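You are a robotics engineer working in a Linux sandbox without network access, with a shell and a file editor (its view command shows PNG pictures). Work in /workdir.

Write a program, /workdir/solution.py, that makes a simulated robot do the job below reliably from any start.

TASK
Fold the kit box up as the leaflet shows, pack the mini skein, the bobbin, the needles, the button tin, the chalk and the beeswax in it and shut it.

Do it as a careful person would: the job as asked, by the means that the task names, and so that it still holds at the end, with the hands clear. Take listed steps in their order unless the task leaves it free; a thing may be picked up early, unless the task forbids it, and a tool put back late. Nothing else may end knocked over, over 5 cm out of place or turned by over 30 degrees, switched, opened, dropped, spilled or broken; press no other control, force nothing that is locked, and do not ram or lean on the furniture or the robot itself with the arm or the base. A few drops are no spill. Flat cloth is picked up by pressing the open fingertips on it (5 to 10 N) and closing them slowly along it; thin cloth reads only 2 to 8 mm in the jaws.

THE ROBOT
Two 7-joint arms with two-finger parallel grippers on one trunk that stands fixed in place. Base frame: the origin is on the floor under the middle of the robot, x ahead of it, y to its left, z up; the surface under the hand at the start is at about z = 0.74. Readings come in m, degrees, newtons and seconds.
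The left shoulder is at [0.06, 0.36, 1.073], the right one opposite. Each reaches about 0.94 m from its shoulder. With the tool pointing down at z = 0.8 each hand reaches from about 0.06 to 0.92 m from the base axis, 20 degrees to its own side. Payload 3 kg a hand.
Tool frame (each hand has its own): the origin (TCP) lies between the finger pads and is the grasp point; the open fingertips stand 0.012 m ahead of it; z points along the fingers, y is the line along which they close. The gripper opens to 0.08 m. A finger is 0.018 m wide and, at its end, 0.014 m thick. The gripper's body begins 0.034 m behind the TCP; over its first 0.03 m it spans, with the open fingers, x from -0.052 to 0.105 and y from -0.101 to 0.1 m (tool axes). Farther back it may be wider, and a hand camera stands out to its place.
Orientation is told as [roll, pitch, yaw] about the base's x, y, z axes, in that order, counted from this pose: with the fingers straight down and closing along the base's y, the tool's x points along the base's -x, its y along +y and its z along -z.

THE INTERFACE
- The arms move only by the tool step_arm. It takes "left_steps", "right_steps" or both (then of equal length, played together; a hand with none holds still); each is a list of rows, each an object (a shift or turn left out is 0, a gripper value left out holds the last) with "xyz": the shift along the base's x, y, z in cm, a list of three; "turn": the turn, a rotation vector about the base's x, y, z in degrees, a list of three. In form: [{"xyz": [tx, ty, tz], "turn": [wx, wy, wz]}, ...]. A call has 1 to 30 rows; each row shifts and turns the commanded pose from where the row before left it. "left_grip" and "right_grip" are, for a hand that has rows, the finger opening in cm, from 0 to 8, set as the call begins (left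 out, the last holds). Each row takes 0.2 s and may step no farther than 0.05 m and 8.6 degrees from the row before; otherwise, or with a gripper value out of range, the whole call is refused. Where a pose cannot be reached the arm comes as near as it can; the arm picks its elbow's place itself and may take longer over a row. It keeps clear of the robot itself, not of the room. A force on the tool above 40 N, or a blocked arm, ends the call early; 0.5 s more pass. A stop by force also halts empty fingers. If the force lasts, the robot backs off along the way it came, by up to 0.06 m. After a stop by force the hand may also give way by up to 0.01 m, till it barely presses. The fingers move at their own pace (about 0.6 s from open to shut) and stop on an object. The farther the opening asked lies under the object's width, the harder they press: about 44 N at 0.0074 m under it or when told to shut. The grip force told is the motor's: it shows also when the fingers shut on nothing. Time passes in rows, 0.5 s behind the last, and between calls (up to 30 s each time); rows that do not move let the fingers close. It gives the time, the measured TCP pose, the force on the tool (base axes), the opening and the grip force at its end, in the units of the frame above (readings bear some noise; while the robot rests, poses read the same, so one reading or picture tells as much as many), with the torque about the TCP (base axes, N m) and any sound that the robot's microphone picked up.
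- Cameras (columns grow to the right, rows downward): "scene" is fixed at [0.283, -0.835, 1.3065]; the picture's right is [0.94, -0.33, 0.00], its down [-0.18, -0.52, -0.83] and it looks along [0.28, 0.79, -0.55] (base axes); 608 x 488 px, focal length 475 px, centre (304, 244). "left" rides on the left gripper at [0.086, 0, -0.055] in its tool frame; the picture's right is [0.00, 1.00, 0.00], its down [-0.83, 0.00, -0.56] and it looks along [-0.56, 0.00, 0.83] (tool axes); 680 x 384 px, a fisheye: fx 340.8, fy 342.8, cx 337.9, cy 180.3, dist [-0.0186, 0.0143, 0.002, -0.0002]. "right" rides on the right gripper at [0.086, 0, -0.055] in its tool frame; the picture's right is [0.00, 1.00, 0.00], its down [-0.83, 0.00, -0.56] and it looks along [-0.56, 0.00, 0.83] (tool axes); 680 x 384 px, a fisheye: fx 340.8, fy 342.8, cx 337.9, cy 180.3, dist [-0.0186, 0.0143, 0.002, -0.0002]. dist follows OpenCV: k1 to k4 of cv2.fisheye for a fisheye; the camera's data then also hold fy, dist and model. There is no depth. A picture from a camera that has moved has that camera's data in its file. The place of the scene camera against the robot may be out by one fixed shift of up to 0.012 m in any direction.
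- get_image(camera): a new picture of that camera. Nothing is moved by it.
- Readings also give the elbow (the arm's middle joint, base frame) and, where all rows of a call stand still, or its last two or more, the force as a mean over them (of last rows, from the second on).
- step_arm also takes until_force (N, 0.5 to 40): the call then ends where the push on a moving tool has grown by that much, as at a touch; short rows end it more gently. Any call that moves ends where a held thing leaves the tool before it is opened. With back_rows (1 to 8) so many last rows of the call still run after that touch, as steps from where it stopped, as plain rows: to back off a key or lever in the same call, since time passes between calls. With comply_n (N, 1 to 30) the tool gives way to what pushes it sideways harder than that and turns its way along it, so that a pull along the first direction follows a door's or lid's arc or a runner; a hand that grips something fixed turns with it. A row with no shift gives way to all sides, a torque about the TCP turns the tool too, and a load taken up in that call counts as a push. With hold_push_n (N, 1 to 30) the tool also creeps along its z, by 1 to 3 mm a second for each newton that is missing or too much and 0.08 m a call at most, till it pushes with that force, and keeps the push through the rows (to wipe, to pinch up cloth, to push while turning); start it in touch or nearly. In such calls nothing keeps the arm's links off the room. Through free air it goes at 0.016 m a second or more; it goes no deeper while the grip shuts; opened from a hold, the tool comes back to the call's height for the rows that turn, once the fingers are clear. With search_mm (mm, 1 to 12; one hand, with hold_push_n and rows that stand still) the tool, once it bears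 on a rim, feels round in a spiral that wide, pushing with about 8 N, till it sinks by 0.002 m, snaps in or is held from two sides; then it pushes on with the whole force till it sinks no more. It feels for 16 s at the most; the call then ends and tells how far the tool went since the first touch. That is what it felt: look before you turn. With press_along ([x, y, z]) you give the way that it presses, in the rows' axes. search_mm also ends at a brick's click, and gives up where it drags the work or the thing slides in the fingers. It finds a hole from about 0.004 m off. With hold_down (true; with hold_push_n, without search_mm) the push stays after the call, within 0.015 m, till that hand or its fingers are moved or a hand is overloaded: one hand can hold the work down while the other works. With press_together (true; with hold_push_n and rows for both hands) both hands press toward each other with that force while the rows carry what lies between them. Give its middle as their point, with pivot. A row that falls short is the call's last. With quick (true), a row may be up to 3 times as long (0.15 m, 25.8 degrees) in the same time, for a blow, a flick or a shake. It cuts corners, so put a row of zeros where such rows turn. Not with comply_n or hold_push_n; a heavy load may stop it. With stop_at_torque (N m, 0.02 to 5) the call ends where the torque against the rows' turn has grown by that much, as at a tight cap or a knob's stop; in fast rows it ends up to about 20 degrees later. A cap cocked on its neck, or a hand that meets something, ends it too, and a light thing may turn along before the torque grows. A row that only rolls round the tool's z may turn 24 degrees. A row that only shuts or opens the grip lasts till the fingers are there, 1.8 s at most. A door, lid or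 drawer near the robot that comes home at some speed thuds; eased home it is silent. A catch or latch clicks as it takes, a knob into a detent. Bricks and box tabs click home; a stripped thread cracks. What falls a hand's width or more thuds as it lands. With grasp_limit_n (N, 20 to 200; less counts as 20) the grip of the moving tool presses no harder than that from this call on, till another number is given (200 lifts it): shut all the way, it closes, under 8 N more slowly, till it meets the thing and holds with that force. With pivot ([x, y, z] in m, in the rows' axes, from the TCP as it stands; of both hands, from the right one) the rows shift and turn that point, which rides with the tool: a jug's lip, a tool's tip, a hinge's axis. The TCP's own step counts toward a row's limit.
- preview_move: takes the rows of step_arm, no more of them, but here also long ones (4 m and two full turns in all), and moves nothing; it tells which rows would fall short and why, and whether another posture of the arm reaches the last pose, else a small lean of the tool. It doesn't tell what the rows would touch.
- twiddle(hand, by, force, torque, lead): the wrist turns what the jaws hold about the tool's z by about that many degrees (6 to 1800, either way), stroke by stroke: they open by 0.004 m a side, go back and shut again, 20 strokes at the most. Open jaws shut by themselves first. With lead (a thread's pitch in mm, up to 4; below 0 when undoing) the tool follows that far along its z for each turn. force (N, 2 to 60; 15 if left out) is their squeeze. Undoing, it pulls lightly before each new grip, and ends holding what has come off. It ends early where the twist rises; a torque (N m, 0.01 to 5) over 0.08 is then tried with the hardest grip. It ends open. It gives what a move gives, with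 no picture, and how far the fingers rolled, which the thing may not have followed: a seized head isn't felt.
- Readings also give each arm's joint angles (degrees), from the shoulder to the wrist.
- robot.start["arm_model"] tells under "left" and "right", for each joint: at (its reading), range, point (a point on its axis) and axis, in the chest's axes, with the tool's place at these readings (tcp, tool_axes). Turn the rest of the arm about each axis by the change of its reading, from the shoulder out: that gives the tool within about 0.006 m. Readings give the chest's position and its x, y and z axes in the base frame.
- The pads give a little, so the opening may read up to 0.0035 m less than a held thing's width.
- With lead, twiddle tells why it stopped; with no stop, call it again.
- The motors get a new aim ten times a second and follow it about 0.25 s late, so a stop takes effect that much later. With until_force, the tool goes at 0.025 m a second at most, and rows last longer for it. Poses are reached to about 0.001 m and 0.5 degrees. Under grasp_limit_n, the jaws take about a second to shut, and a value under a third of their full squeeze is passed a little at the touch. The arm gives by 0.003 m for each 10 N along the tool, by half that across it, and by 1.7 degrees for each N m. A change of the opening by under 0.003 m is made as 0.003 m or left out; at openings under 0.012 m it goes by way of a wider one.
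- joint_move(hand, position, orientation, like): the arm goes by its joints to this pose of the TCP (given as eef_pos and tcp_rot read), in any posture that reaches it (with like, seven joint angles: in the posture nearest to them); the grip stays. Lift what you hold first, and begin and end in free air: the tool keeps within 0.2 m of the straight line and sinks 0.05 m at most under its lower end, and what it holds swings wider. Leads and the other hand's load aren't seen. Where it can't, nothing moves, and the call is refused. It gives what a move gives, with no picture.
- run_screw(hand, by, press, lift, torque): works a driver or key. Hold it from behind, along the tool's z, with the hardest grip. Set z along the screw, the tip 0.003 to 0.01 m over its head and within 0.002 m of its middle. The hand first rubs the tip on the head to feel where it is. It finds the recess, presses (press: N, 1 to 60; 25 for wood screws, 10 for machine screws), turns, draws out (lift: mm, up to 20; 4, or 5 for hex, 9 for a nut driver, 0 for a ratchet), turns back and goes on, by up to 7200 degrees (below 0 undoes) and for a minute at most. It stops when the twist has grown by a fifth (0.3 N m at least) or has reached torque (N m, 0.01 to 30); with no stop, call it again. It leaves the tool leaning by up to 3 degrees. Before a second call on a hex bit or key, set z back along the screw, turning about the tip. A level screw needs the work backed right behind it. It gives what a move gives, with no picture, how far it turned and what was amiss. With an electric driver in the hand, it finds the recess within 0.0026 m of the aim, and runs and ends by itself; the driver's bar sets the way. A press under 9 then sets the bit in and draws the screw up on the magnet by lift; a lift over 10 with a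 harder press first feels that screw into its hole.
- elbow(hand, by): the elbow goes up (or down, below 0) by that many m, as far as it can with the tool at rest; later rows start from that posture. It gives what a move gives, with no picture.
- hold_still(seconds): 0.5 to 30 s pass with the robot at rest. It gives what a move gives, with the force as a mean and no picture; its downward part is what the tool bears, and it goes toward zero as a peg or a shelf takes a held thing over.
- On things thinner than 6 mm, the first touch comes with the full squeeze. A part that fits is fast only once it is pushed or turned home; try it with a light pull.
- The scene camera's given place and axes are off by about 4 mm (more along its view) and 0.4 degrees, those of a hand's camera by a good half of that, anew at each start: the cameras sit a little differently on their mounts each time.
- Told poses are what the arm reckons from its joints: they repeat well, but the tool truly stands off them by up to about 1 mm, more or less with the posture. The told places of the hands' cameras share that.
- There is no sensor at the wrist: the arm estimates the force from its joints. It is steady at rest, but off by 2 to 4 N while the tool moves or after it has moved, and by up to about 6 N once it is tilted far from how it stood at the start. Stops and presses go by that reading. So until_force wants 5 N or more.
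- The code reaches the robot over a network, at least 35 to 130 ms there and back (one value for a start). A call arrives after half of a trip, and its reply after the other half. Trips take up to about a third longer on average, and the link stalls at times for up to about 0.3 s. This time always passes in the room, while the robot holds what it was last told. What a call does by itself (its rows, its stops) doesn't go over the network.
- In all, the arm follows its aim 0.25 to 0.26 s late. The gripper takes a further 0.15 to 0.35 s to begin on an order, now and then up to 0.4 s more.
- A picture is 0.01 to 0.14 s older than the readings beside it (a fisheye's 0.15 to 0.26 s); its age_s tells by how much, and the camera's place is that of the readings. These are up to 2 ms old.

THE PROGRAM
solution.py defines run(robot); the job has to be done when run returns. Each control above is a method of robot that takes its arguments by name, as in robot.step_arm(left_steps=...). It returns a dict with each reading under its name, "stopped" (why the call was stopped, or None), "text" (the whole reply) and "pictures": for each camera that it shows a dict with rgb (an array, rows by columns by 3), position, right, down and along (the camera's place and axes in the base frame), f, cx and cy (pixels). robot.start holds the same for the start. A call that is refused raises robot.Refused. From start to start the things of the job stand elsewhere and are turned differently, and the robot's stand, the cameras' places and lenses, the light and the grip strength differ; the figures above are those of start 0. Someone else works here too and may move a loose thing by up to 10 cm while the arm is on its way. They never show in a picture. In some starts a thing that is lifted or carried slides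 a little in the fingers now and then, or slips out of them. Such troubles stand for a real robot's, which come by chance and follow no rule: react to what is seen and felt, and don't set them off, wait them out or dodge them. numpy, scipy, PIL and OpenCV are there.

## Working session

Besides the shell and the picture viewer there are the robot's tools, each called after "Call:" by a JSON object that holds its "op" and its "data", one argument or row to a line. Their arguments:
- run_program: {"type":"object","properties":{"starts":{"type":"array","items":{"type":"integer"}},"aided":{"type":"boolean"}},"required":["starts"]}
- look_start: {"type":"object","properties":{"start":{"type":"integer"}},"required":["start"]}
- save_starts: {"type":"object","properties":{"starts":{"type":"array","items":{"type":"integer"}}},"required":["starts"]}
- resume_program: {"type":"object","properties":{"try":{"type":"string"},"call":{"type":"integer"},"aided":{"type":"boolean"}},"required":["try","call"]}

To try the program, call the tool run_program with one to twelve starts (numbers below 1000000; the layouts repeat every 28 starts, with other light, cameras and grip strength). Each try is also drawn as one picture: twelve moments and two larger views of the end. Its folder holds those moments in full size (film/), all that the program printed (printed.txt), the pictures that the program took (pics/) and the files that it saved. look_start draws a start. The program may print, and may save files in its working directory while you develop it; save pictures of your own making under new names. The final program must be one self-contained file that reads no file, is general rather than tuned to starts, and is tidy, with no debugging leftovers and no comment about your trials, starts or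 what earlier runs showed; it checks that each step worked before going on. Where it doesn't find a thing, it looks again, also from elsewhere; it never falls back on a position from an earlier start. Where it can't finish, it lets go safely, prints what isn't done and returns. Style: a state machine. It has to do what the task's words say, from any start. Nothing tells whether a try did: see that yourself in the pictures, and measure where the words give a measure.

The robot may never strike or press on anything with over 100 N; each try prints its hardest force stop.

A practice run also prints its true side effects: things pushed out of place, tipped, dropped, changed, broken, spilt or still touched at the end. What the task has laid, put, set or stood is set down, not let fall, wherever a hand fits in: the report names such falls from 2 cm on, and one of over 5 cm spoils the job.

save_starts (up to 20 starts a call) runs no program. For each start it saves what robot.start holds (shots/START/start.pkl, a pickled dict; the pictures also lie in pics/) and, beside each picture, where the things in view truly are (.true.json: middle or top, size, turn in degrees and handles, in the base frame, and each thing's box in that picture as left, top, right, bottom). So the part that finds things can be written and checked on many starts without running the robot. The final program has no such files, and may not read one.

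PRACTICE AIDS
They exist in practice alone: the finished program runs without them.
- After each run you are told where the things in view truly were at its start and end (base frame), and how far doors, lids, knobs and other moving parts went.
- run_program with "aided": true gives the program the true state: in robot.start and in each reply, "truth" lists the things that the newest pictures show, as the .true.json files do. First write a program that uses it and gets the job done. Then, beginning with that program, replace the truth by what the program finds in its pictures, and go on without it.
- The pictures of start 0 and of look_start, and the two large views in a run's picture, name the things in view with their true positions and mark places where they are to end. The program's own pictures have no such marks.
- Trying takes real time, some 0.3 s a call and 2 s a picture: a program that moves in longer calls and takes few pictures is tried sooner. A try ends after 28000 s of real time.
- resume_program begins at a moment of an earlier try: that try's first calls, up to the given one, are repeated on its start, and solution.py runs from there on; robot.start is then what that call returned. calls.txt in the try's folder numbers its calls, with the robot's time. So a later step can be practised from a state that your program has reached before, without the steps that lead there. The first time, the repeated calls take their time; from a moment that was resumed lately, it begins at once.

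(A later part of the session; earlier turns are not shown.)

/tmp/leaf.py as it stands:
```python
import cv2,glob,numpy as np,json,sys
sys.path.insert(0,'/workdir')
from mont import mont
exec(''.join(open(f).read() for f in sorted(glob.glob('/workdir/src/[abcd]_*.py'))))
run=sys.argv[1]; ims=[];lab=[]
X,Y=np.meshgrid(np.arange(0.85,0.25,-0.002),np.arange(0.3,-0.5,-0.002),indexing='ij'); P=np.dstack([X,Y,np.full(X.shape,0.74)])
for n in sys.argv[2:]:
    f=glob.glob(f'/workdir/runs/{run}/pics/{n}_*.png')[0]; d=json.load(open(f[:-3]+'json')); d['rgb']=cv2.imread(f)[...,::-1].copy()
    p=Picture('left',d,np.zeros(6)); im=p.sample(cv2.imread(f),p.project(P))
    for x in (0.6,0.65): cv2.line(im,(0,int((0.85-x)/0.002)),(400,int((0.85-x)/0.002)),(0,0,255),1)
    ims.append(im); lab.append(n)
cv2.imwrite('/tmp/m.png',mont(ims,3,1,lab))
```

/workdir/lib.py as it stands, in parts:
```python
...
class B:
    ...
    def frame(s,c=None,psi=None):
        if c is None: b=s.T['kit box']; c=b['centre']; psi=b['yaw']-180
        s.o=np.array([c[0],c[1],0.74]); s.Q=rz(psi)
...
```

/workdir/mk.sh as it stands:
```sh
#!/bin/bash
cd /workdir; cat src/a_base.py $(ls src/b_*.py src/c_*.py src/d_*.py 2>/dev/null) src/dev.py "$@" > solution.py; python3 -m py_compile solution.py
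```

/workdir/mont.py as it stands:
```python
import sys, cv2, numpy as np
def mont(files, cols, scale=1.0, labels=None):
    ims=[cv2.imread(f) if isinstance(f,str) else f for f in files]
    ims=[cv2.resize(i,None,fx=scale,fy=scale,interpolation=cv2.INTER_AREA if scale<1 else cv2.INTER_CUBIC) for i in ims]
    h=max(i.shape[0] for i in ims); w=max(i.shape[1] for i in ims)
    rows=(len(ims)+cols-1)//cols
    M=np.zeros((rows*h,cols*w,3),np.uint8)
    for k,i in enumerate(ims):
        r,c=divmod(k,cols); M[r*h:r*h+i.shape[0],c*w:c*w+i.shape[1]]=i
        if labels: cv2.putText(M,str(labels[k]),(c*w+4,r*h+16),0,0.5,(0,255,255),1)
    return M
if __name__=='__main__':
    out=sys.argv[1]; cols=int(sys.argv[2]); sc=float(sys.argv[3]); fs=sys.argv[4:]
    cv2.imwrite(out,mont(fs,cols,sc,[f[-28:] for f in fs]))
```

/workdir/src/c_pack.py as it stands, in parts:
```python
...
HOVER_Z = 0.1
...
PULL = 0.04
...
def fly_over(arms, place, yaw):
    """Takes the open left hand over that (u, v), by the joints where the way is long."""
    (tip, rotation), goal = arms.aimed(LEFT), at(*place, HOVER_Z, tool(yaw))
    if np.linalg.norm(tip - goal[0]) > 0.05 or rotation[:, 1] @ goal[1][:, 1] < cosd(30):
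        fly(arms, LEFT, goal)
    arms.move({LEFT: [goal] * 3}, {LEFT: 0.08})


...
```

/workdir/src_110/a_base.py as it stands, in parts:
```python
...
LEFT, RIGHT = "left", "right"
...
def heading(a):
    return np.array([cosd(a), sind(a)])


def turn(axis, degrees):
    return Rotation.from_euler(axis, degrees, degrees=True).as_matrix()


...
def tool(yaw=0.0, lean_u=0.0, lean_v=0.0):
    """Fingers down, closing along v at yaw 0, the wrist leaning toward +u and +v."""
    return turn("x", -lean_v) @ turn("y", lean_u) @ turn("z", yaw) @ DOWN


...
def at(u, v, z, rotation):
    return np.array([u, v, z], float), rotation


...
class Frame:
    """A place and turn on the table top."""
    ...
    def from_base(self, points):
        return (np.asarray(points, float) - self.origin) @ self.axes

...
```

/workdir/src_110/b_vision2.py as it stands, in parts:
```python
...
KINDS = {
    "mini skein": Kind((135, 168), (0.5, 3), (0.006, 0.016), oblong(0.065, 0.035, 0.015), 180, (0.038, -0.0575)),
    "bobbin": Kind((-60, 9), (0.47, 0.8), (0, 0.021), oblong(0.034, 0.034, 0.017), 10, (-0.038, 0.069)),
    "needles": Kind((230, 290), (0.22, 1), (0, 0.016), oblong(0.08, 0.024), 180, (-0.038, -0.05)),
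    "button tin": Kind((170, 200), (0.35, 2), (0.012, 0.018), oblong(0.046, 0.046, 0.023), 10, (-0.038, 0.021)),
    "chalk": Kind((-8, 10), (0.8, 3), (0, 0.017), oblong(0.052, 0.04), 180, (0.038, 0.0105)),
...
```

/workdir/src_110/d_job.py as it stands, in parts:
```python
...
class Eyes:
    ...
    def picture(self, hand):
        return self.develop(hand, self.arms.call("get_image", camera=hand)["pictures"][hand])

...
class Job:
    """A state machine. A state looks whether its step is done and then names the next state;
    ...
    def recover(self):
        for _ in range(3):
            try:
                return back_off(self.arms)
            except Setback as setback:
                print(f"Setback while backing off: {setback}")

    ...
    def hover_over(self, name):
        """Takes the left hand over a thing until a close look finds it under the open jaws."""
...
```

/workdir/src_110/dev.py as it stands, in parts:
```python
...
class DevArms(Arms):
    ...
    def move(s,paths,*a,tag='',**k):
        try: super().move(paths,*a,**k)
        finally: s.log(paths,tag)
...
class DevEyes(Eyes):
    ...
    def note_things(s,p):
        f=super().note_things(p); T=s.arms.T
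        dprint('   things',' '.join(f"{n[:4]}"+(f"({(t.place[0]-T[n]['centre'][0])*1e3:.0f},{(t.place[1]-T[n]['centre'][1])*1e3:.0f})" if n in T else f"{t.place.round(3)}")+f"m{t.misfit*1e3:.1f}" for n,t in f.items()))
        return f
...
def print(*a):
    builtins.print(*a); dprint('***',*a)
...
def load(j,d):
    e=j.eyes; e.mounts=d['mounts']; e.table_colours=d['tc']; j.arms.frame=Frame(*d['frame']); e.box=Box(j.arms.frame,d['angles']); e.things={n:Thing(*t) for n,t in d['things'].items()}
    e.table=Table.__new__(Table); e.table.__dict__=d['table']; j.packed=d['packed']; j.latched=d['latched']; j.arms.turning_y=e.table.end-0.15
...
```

View /tmp/m.png

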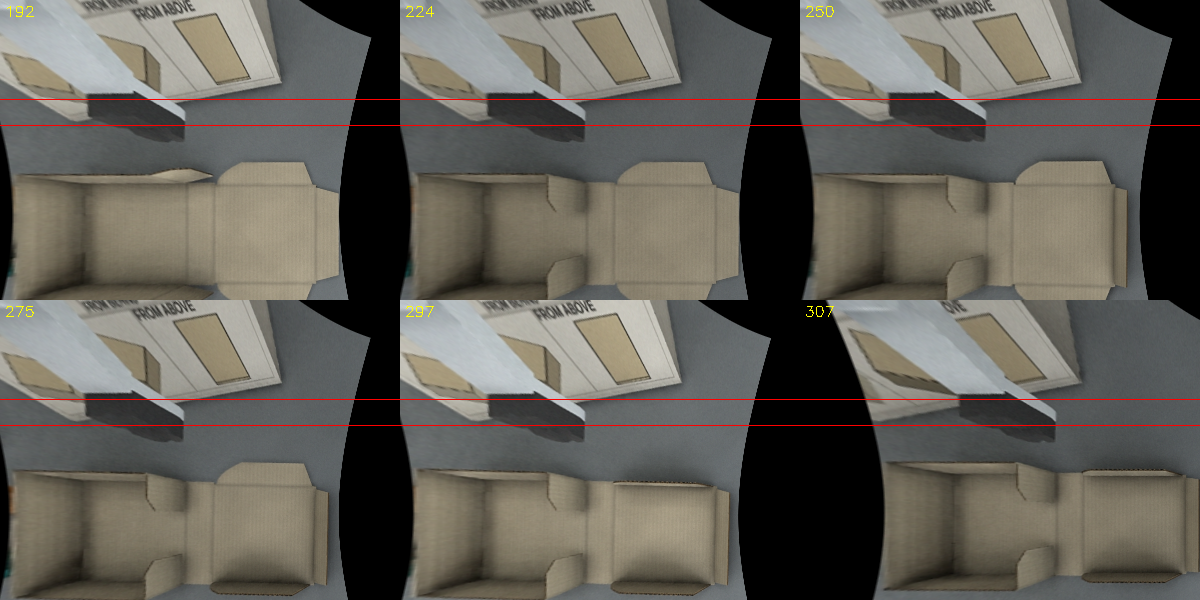

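```bash
cd /workdir && python3 /tmp/leaf.py 110_start160 307 319 334 350 367 407; sed -n 263,292p runs/110_start160/calls.txt | awk '{printf "%s:%s:%s ",$1,$2,substr($4,1,5)}'
```

```text
263:523.6:get_i 264:526.9:joint 265:528.0:step_ 266:528.1:get_i 267:529.3:step_ 268:530.7:step_ 269:532.2:step_ 270:535.0:step_ 271:537.0:step_ 272:539.8:joint 273:540.7:step_ 274:540.8:get_i 275:542.8:step_ 276:544.9:step_ 277:546.5:step_ 278:548.9:step_ 279:551.6:joint 280:553.3:step_ 281:553.4:get_i 282:554.7:step_ 283:556.1:step_ 284:557.6:step_ 285:560.4:step_ 286:563.7:step_ 287:565.3:joint 288:566.3:step_ 289:566.3:get_i 290:567.7:step_ 291:569.9:step_ 292:571.4:step_ 
```

View /tmp/m.png

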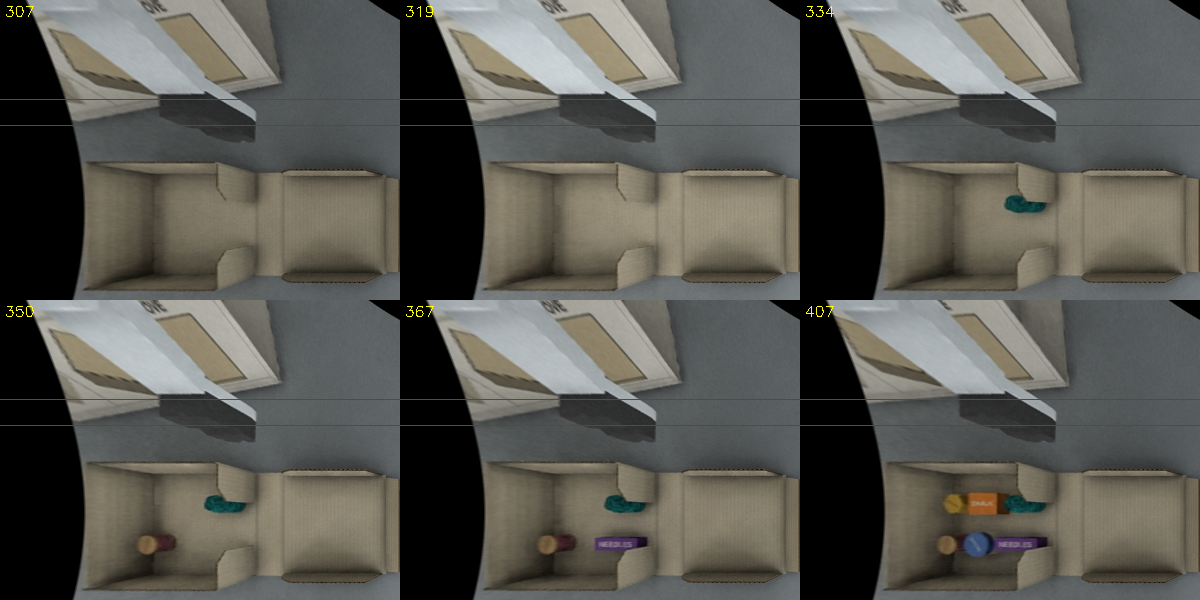

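```bash
cd /workdir && python3 - <<'E'
import json,glob,pickle,numpy as np
LAY=pickle.load(open('v/layouts.pkl','rb'))
for l in range(28):
    T={}
    for f in glob.glob(f'shots/{l}/**/*.true.json',recursive=True):
        d=json.load(open(f)); d=d if isinstance(d,list) else d.get('things',d)
        for t in d: T[t['name']]=t
    t=T.get('kit box leaflet')
    if l==0: print(t)
    o=LAY[l]['table']['obstacles']; m=np.abs(o[:,1]-t['centre'][1])<0.02
    print(l,t['centre'],t['yaw'],t['size'],'foot',o[m,0].min().round(3),'ymax',o[(o[:,0]<t['centre'][0]),1].max().round(3),'end',round(LAY[l]['table']['end'],3))
E
python3 /tmp/leaf.py 110_start160 383 399 407
```

```text
NoneTraceback (most recent call last):
  File "<stdin>", line 10, in <module>
TypeError: 'NoneType' object is not subscriptable
```

View /tmp/m.png

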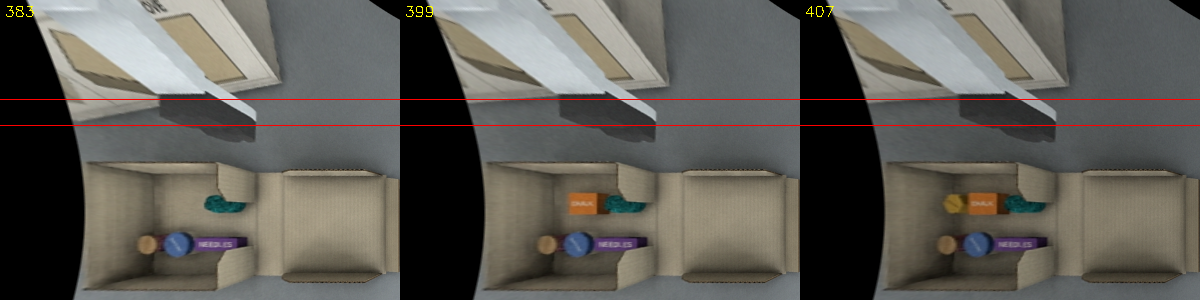

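```bash
cd /workdir && ls shots/20 shots/20/* | head -20; grep -l leaflet shots/*/pics/*.true.json | wc -l; python3 - <<'E'
import json,glob
for f in glob.glob('shots/20/**/*.true.json',recursive=True):
    d=json.load(open(f)); 
    for t in (d if isinstance(d,list) else d.get('things',[])):
        if 'leaflet' in t['name']: print(f,t)
E
grep -n leaflet v/*.py | head
```

```text
shots/20/start.pkl

shots/20:
pics
start.pkl

shots/20/pics:
000_left.json
000_left.png
000_left.true.json
000_right.json
000_right.png
000_right.true.json
000_scene.json
000_scene.png
000_scene.true.json
33
shots/20/pics/000_scene.true.json {'name': 'kit box leaflet', 'centre': [0.742, -0.041, 0.873], 'size': [0.42, 0.193, 0.265], 'yaw': -80.0, 'tilt': 0, 'foot_top_z': [0.74, 1.005], 'box': [375, 106, 575, 345]}
shots/20/pics/000_right.true.json {'name': 'kit box leaflet', 'centre': [0.742, -0.041, 0.873], 'size': [0.42, 0.193, 0.265], 'yaw': -80.0, 'tilt': 0, 'foot_top_z': [0.74, 1.005], 'box': [112, 163, 491, 420]}
shots/20/pics/000_left.true.json {'name': 'kit box leaflet', 'centre': [0.742, -0.041, 0.873], 'size': [0.42, 0.193, 0.265], 'yaw': -80.0, 'tilt': 0, 'foot_top_z': [0.74, 1.005], 'box': [-1, 201, 234, 413]}
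v/t_plan.py:14:    L=T.get('kit box leaflet')
v/t_plan.py:18:    else: print('(no leaflet)',end='')
```

```bash
cd /workdir && python3 - <<'E'
import json,cv2,numpy as np
d=json.load(open('shots/20/pics/000_scene.json')); im=cv2.imread('shots/20/pics/000_scene.png'); im=cv2.resize(im,None,fx=2,fy=2)
def pr(p):
    q=np.array(p)-d['position']; z=q@d['along']; return (int(2*(d['cx']+d['f']*(q@d['right'])/z)),int(2*(d['cy']+d['f']*(q@d['down'])/z)))
c=np.array([0.742,-0.041]); a=np.radians(-80); w=np.array([np.cos(a),np.sin(a)]); n=np.array([-w[1],w[0]])
for s in(-1,1):
    f=c+s*0.21*w-0.0965*n
    cv2.circle(im,pr([*f,0.74]),4,(0,0,255),1); cv2.circle(im,pr([*(f+0.193*n),0.74]),4,(0,255,0),1)
    for r in (0.05,0.1,0.15): cv2.circle(im,pr([*(f+r*n),1.005]),4,(255,0,0),1)
cv2.imwrite('/tmp/m.png',im[100:760,640:1216])
E
```

```text
(no output)
```

View /tmp/m.png

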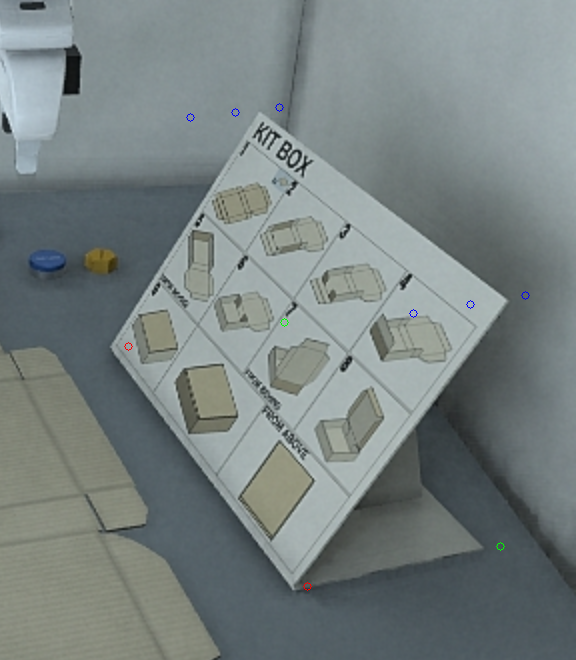

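```bash
cd /workdir && python3 - <<'E'
import json,glob,pickle,numpy as np,re
LAY=pickle.load(open('v/layouts.pkl','rb')); L={}
for f in glob.glob('shots/*/pics/*.true.json')+glob.glob('runs/*/pics/000*.true.json'):
    l=int(re.search(r'(?:shots/|_start)(\d+)',f).group(1))%28
    d=json.load(open(f))
    for t in (d if isinstance(d,list) else d.get('things',[])):
        if 'leaflet' in t['name']: L[l]=(*t['centre'][:2],t['yaw'])
L.setdefault(0,(0.933,-0.052,-87)); L.setdefault(19,(0.904,0.026,-90)); L.setdefault(21,(0.876,-0.016,-99)); L.setdefault(22,(0.936,0.02,-90)); L.setdefault(14,(0.796,-0.017,-94)); L.setdefault(15,(0.74,-0.056,-91)); L.setdefault(8,(0.717,-0.129,-90))
pickle.dump(L,open('v/leaflets.pkl','wb'))
for l in range(28):
    o=LAY[l]['table']['obstacles']; o=o[(np.abs(o[:,1])<0.45)]
    front=o[o[:,0]<o[:,0].min()+0.09]
    print(l,L.get(l),'foot',o[:,0].min().round(3),'front y',front[:,1].min().round(2),front[:,1].max().round(2),'ymax',o[:,1].max().round(2),'end',round(LAY[l]['table']['end'],3))
E
```

```text
0 (0.933, -0.052, -87) foot 0.836 front y -0.35 0.16 ymax 0.16 end 0.576
1 None foot 0.8 front y -0.36 0.04 ymax 0.36 end 0.528
2 None foot 0.76 front y -0.23 0.28 ymax 0.45 end 0.576
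3 (0.801, 0.019, -90.0) foot 0.708 front y -0.24 0.3 ymax 0.45 end 0.576
4 None foot 0.736 front y -0.34 0.08 ymax 0.45 end 0.528
5 None foot 0.78 front y -0.28 0.19 ymax 0.45 end 0.524
6 None foot 0.76 front y -0.39 0.13 ymax 0.45 end 0.532
7 None foot 0.756 front y -0.31 0.16 ymax 0.45 end 0.576
8 (0.717, -0.129, -90.0) foot 0.624 front y -0.43 0.11 ymax 0.45 end 0.528
9 None foot 0.74 front y -0.32 0.16 ymax 0.45 end 0.576
10 (0.934, -0.047, -81.0) foot 0.812 front y -0.28 0.19 ymax 0.45 end 0.524
11 None foot 0.864 front y -0.36 0.14 ymax 0.45 end 0.528
12 None foot 0.692 front y -0.35 0.13 ymax 0.45 end 0.528
13 (0.779, -0.077, -81.0) foot 0.66 front y -0.31 0.13 ymax 0.45 end 0.524
14 (0.796, -0.018, -94.0) foot 0.696 front y -0.28 0.2 ymax 0.45 end 0.528
15 (0.74, -0.056, -91.0) foot 0.644 front y -0.31 0.15 ymax 0.45 end 0.528
16 None foot 0.84 front y -0.15 0.29 ymax 0.29 end 0.576
17 None foot 0.628 front y -0.4 0.08 ymax 0.45 end 0.528
18 (0.796, 0.004, -95.0) foot 0.688 front y -0.24 0.25 ymax 0.45 end 0.628
19 (0.904, 0.026, -90) foot 0.808 front y -0.2 0.24 ymax 0.24 end 0.576
20 (0.742, -0.041, -80.0) foot 0.62 front y -0.28 0.18 ymax 0.45 end 0.576
21 (0.876, -0.016, -99.0) foot 0.756 front y -0.24 0.23 ymax 0.45 end 0.58
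22 (0.936, 0.02, -90) foot 0.844 front y -0.21 0.23 ymax 0.26 end 0.528
23 None foot 0.768 front y -0.39 0.1 ymax 0.4 end 0.528
24 (0.773, 0.033, -89.0) foot 0.676 front y -0.23 0.3 ymax 0.45 end 0.576
25 None foot 0.84 front y -0.28 0.22 ymax 0.42 end 0.532
26 (0.767, 0.072, -85.0) foot 0.664 front y -0.16 0.33 ymax 0.45 end 0.58
27 None foot 0.74 front y -0.32 0.1 ymax 0.45 end 0.576
```

```bash
cd /workdir; cat packonly.py; cat > e.py <<'E'
def top_drag(arms, thing, yaw, press):
    place, way = arms.frame.from_base([*thing.place, 0])[:2], heading(yaw)
    def pose(along, z, lean=-12):
        return at(*place + along * way, z, turn("z", yaw) @ tool(0, lean))
    fly_over(arms, place, yaw)
    arms.move({LEFT: [pose(0, 0.06), pose(0, 0.028)]}, {LEFT: 0})
    try:
        arms.move({LEFT: [pose(0, 0.008)]}, step=0.002, until_force=6)
    except Setback: pass
    z = arms.pose(LEFT)[0][2]
    arms.move({LEFT: [pose(0, z - press)]*3}, step=0.003)
    arms.move({LEFT: [pose(-PULL, z - press)]}, step=0.003)
    arms.move({LEFT: [pose(-PULL, z+0.01), pose(-PULL, HOVER_Z, 0)]})
def place_blank(j):
    a=j.arms; a.frame=Frame(a.frame.x,a.frame.y,0)
    for name in KINDS:
        for yaw,press in ((90,0.001),(0,0.002)):
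            try:
                t=j.hover_over(name); p0=np.array(a.T[name]['centre']); y0=a.T[name]['yaw']
                top_drag(a,t,yaw,press)
                j.eyes.note_things([j.eyes.picture(LEFT)])
                print(name,yaw,press,((np.array(a.T[name]['centre'])-p0)*1000).round(),a.T[name]['yaw']-y0,a.T[name].get('tilt'))
            except Setback as s: print(name,s); j.recover()
    raise Stop
Job.place_blank=place_blank
E
./mk.sh e.py
```

```text
MAXSET=6
def _sides(j):
    j.eyes.find_box(); return j.pack
Job.fold_sides=_sides
STOP='shut'
```

Call:
{"op": "run_program", "data": {
  "starts": [15,0],
  "aided": true
}}

```text
start 15: the program crashed; ended at 20 s after 14 calls; force stops 0; side effects: none; picture: runs/111_start15/film.png
truly, at the start (base frame, m): kit box middle [0.457, -0.117, 0.741], turned 167.0 degrees; mini skein middle [0.347, 0.186, 0.75], turned -103.0 degrees; kit box inside top [0.457, -0.118, 0.743], turned 167.0 degrees; bobbin middle [0.487, 0.275, 0.75], turned -68.0 degrees; needles middle [0.588, 0.428, 0.748], turned 160.0 degrees; button tin middle [0.307, 0.424, 0.749], turned -2.0 degrees; chalk middle [0.508, 0.347, 0.748], turned -134.0 degrees; beeswax middle [0.508, 0.201, 0.748], turned 127.0 degrees; kit box front wall middle [0.488, 0.013, 0.741], turned to -0.0 degrees (shut 90.0, open 0.0); kit box wall top middle [0.495, 0.042, 0.741], turned to -0.0 degrees (shut 90.0, open 0.0); kit box inner wall middle [0.502, 0.071, 0.741], turned to 0.0 degrees (shut 90.0, open 0.0); kit box left side middle [0.582, -0.146, 0.741], turned to 0.0 degrees (shut 90.0, open 0.0); kit box left front ear middle [0.613, -0.017, 0.741], turned to -0.0 degrees (shut 90.0, open 0.0); kit box leaflet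 middle [0.74, -0.056, 0.873], turned -91.0 degrees; kit box right side middle [0.333, -0.087, 0.741], turned to 0.0 degrees (shut 90.0, open 0.0); kit box right front ear middle [0.364, 0.042, 0.741], turned to -0.0 degrees (shut 90.0, open 0.0)
truly, at the end (base frame, m): kit box middle [0.457, -0.117, 0.741], turned 167.0 degrees; mini skein middle [0.347, 0.186, 0.75], turned -103.0 degrees; kit box inside top [0.457, -0.118, 0.743], turned 167.0 degrees; bobbin middle [0.487, 0.275, 0.75], turned -68.0 degrees; needles middle [0.588, 0.428, 0.748], turned 160.0 degrees; button tin middle [0.307, 0.424, 0.749], turned -2.0 degrees; chalk middle [0.508, 0.347, 0.748], turned -134.0 degrees; beeswax middle [0.508, 0.201, 0.748], turned 127.0 degrees; kit box right front ear middle [0.364, 0.042, 0.741], turned to -0.0 degrees (shut 90.0, open 0.0); kit box lid flap middle [0.368, -0.491, 0.741], turned to 0.0 degrees (shut 90.0, open 0.0); kit box inner wall middle [0.502, 0.071, 0.741], turned to 0.0 degrees (shut 90.0, open 0.0); kit box lid middle [0.397, -0.371, 0.741], turned to 0.0 degrees (shut 90.0, open 0.0); kit box left lid wing middle [0.511, -0.402, 0.741], turned to 0.0 degrees (shut 90.0, open 0.0); kit box wall top middle [0.495, 0.042, 0.741], turned to -0.0 degrees (shut 90.0, open 0.0); kit box front wall middle [0.488, 0.013, 0.741], turned to -0.0 degrees (shut 90.0, open 0.0); kit box right lid wing middle [0.281, -0.347, 0.741], turned to 0.0 degrees (shut 90.0, open 0.0)
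truly, parts that move: kit box front wall turns from 90 (shut) to 0 (open) degrees: -0 at the start, -0 to -0 on the way, -0 at the end; kit box wall top turns from 90 (shut) to 0 (open) degrees: -0 at the start, -0 to -0 on the way, -0 at the end; kit box inner wall turns from 90 (shut) to 0 (open) degrees: 0 at the start, 0 to 0 on the way, 0 at the end; kit box left side turns from 90 (shut) to 0 (open) degrees: 0 at the start, 0 to 0 on the way, 0 at the end; kit box left front ear turns from 90 (shut) to 0 (open) degrees: -0 at the start, -0 to -0 on the way, -0 at the end; kit box right side turns from 90 (shut) to 0 (open) degrees: 0 at the start, 0 to 0 on the way, 0 at the end; kit box right front ear turns from 90 (shut) to 0 (open) degrees: -0 at the start, -0 to -0 on the way, -0 at the end; kit box right back ear turns from 90 (shut) to 0 (open) degrees: 0 at the start, 0 to 0 on the way, 0 at the end
Traceback (most recent call last):
  File "solution.py", line 1731, in travel
    try: super().travel(h,*a)
         ~~~~~~~~~~~~~~^^^^^^
  File "solution.py", line 287, in travel
    raise Setback(f"the {hand} hand has no posture for its goal")
<run_path>.Setback: the left hand has no posture for its goal

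During handling of the above exception, another exception occurred:

Traceback (most recent call last):
  File "solution.py", line 1787, in run
    else: j.run(j.survey)
          ~~~~~^^^^^^^^^^
  File "solution.py", line 1472, in run
    state = state()
  File "solution.py", line 1809, in place_blank
    top_drag(a,t,yaw,press)
    ~~~~~~~~^^^^^^^^^^^^^^^
  File "solution.py", line 1794, in top_drag
    fly_over(arms, place, yaw)
    ~~~~~~~~^^^^^^^^^^^^^^^^^^
  File "solution.py", line 1088, in fly_over
    fly(arms, LEFT, goal)
    ~~~^^^^^^^^^^^^^^^^^^
  File "solution.py", line 689, in fly
    arms.travel(hand, off_the_wall(arms, pose), swivel)
    ~~~~~~~~~~~^^^^^^^^^^^^^^^^^^^^^^^^^^^^^^^^^^^^^^^^
  File "solution.py", line 1732, in travel
    finally: s.log([h],'travel')
             ~~~~~^^^^^^^^^^^^^^
  File "solution.py", line 1720, in log
    m+=f" {h[0].upper()} {f(s.pose(h)[0]*1000)} F{f(s.force(h))}"+(f" w{s.opening(h)*1000:.1f}g{s.reply[h+'_gripper_force']:.0f}" if 0.0003<s.opening(h)<0.079 else '')
                            ~~~~~~^^^
  File "solution.py", line 218, in pose
    return self.tip_pose(self.tcp(hand))
                         ~~~~~~~~^^^^^^
  File "solution.py", line 210, in tcp
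    rotation = turn("xyz", self.reply[hand + "_tcp_rot"]) @ DOWN
                           ~~~~~~~~~~^^^^^^^^^^^^^^^^^^^
KeyError: 'left_tcp_rot'

start 0: the program ran to its end; ended at 235 s after 142 calls; force stops 0; side effects: none; picture: runs/111_start0/film.png
truly, at the start (base frame, m): kit box middle [0.595, -0.046, 0.741], turned 154.0 degrees; mini skein middle [0.506, 0.352, 0.75], turned 78.0 degrees; kit box inside top [0.594, -0.048, 0.743], turned 154.0 degrees; bobbin middle [0.755, 0.309, 0.75], turned -61.0 degrees; needles middle [0.655, 0.513, 0.748], turned 79.0 degrees; button tin middle [0.521, 0.446, 0.749], turned 160.0 degrees; chalk middle [0.652, 0.375, 0.748], turned 75.0 degrees; beeswax middle [0.743, 0.211, 0.748], turned 160.0 degrees; kit box left side middle [0.71, -0.102, 0.741], turned to 0.0 degrees (shut 90.0, open 0.0); kit box front wall middle [0.653, 0.074, 0.741], turned to -0.0 degrees (shut 90.0, open 0.0); kit box left front ear middle [0.768, 0.018, 0.741], turned to -0.0 degrees (shut 90.0, open 0.0); kit box wall top middle [0.666, 0.101, 0.741], turned to -0.0 degrees (shut 90.0, open 0.0); kit box inner wall middle [0.678, 0.127, 0.741], turned to -0.0 degrees (shut 90.0, open 0.0); kit box right side middle [0.479, 0.009, 0.741], turned to 0.0 degrees (shut 90.0, open 0.0); kit box back wall middle [0.537, -0.166, 0.741], turned to -0.0 degrees (shut 90.0, open 0.0); kit box left back ear middle [0.653, -0.221, 0.741], turned to 0.0 degrees (shut 90.0, open 0.0)
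truly, at the end (base frame, m): kit box middle [0.595, -0.046, 0.741], turned 154.0 degrees; mini skein middle [0.473, 0.35, 0.75], turned 76.0 degrees; kit box inside top [0.594, -0.048, 0.743], turned 154.0 degrees; bobbin middle [0.717, 0.294, 0.75], turned -60.0 degrees; needles middle [0.618, 0.486, 0.748], turned 80.0 degrees; button tin middle [0.481, 0.406, 0.749], turned 161.0 degrees; chalk middle [0.612, 0.337, 0.748], turned 75.0 degrees; beeswax middle [0.701, 0.172, 0.748], turned 160.0 degrees; kit box inner wall middle [0.678, 0.127, 0.741], turned to -0.0 degrees (shut 90.0, open 0.0); kit box wall top middle [0.666, 0.101, 0.741], turned to -0.0 degrees (shut 90.0, open 0.0); kit box front wall middle [0.653, 0.074, 0.741], turned to -0.0 degrees (shut 90.0, open 0.0); kit box left front ear middle [0.768, 0.018, 0.741], turned to -0.0 degrees (shut 90.0, open 0.0); kit box right front ear middle [0.537, 0.129, 0.741], turned to 0.0 degrees (shut 90.0, open 0.0); kit box lid flap middle [0.428, -0.393, 0.741], turned to 0.0 degrees (shut 90.0, open 0.0); kit box lid middle [0.482, -0.282, 0.741], turned to 0.0 degrees (shut 90.0, open 0.0); kit box left lid wing middle [0.587, -0.336, 0.741], turned to 0.0 degrees (shut 90.0, open 0.0)
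truly, parts that move: kit box left side turns from 90 (shut) to 0 (open) degrees: 0 at the start, 0 to 0 on the way, 0 at the end; kit box front wall turns from 90 (shut) to 0 (open) degrees: -0 at the start, -0 to -0 on the way, -0 at the end; kit box left front ear turns from 90 (shut) to 0 (open) degrees: -0 at the start, -0 to -0 on the way, -0 at the end; kit box wall top turns from 90 (shut) to 0 (open) degrees: -0 at the start, -0 to -0 on the way, -0 at the end; kit box inner wall turns from 90 (shut) to 0 (open) degrees: -0 at the start, -0 to -0 on the way, -0 at the end; kit box right side turns from 90 (shut) to 0 (open) degrees: 0 at the start, 0 to 0 on the way, 0 at the end; kit box back wall turns from 90 (shut) to 0 (open) degrees: -0 at the start, -0 to -0 on the way, -0 at the end; kit box left back ear turns from 90 (shut) to 0 (open) degrees: 0 at the start, 0 to 0 on the way, 0 at the end
mini skein 90 0.001 [ 1. -1.  0.] 0.0 0
mini skein 0 0.002 [-34.  -1.   0.] -2.0 0
bobbin 90 0.001 [  2. -17.   0.] -1.0 0
bobbin 0 0.002 [-40.   2.   0.] 2.0 0
needles 90 0.001 [  2. -27.   0.] 0.0 0
needles 0 0.002 [-39.   0.   0.] 1.0 0
button tin 90 0.001 [  0. -40.   0.] 0.0 0
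button tin 0 0.002 [-40.   0.   0.] 1.0 0
chalk 90 0.001 [  0. -37.   0.] 0.0 0
chalk 0 0.002 [-40.  -1.   0.] 0.0 0
beeswax 90 0.001 [ -1. -39.   0.] 0.0 0
beeswax 0 0.002 [-41.   0.   0.] 0.0 0
stopped
END  | -1,6 y-26 LS=0 FW=0 LFE=0 WT=0 IW=0 RS=0 BW=0 LBE=0 RW=0 RBE=0 LID=0 FL=0 RFE=0 LW=0
```

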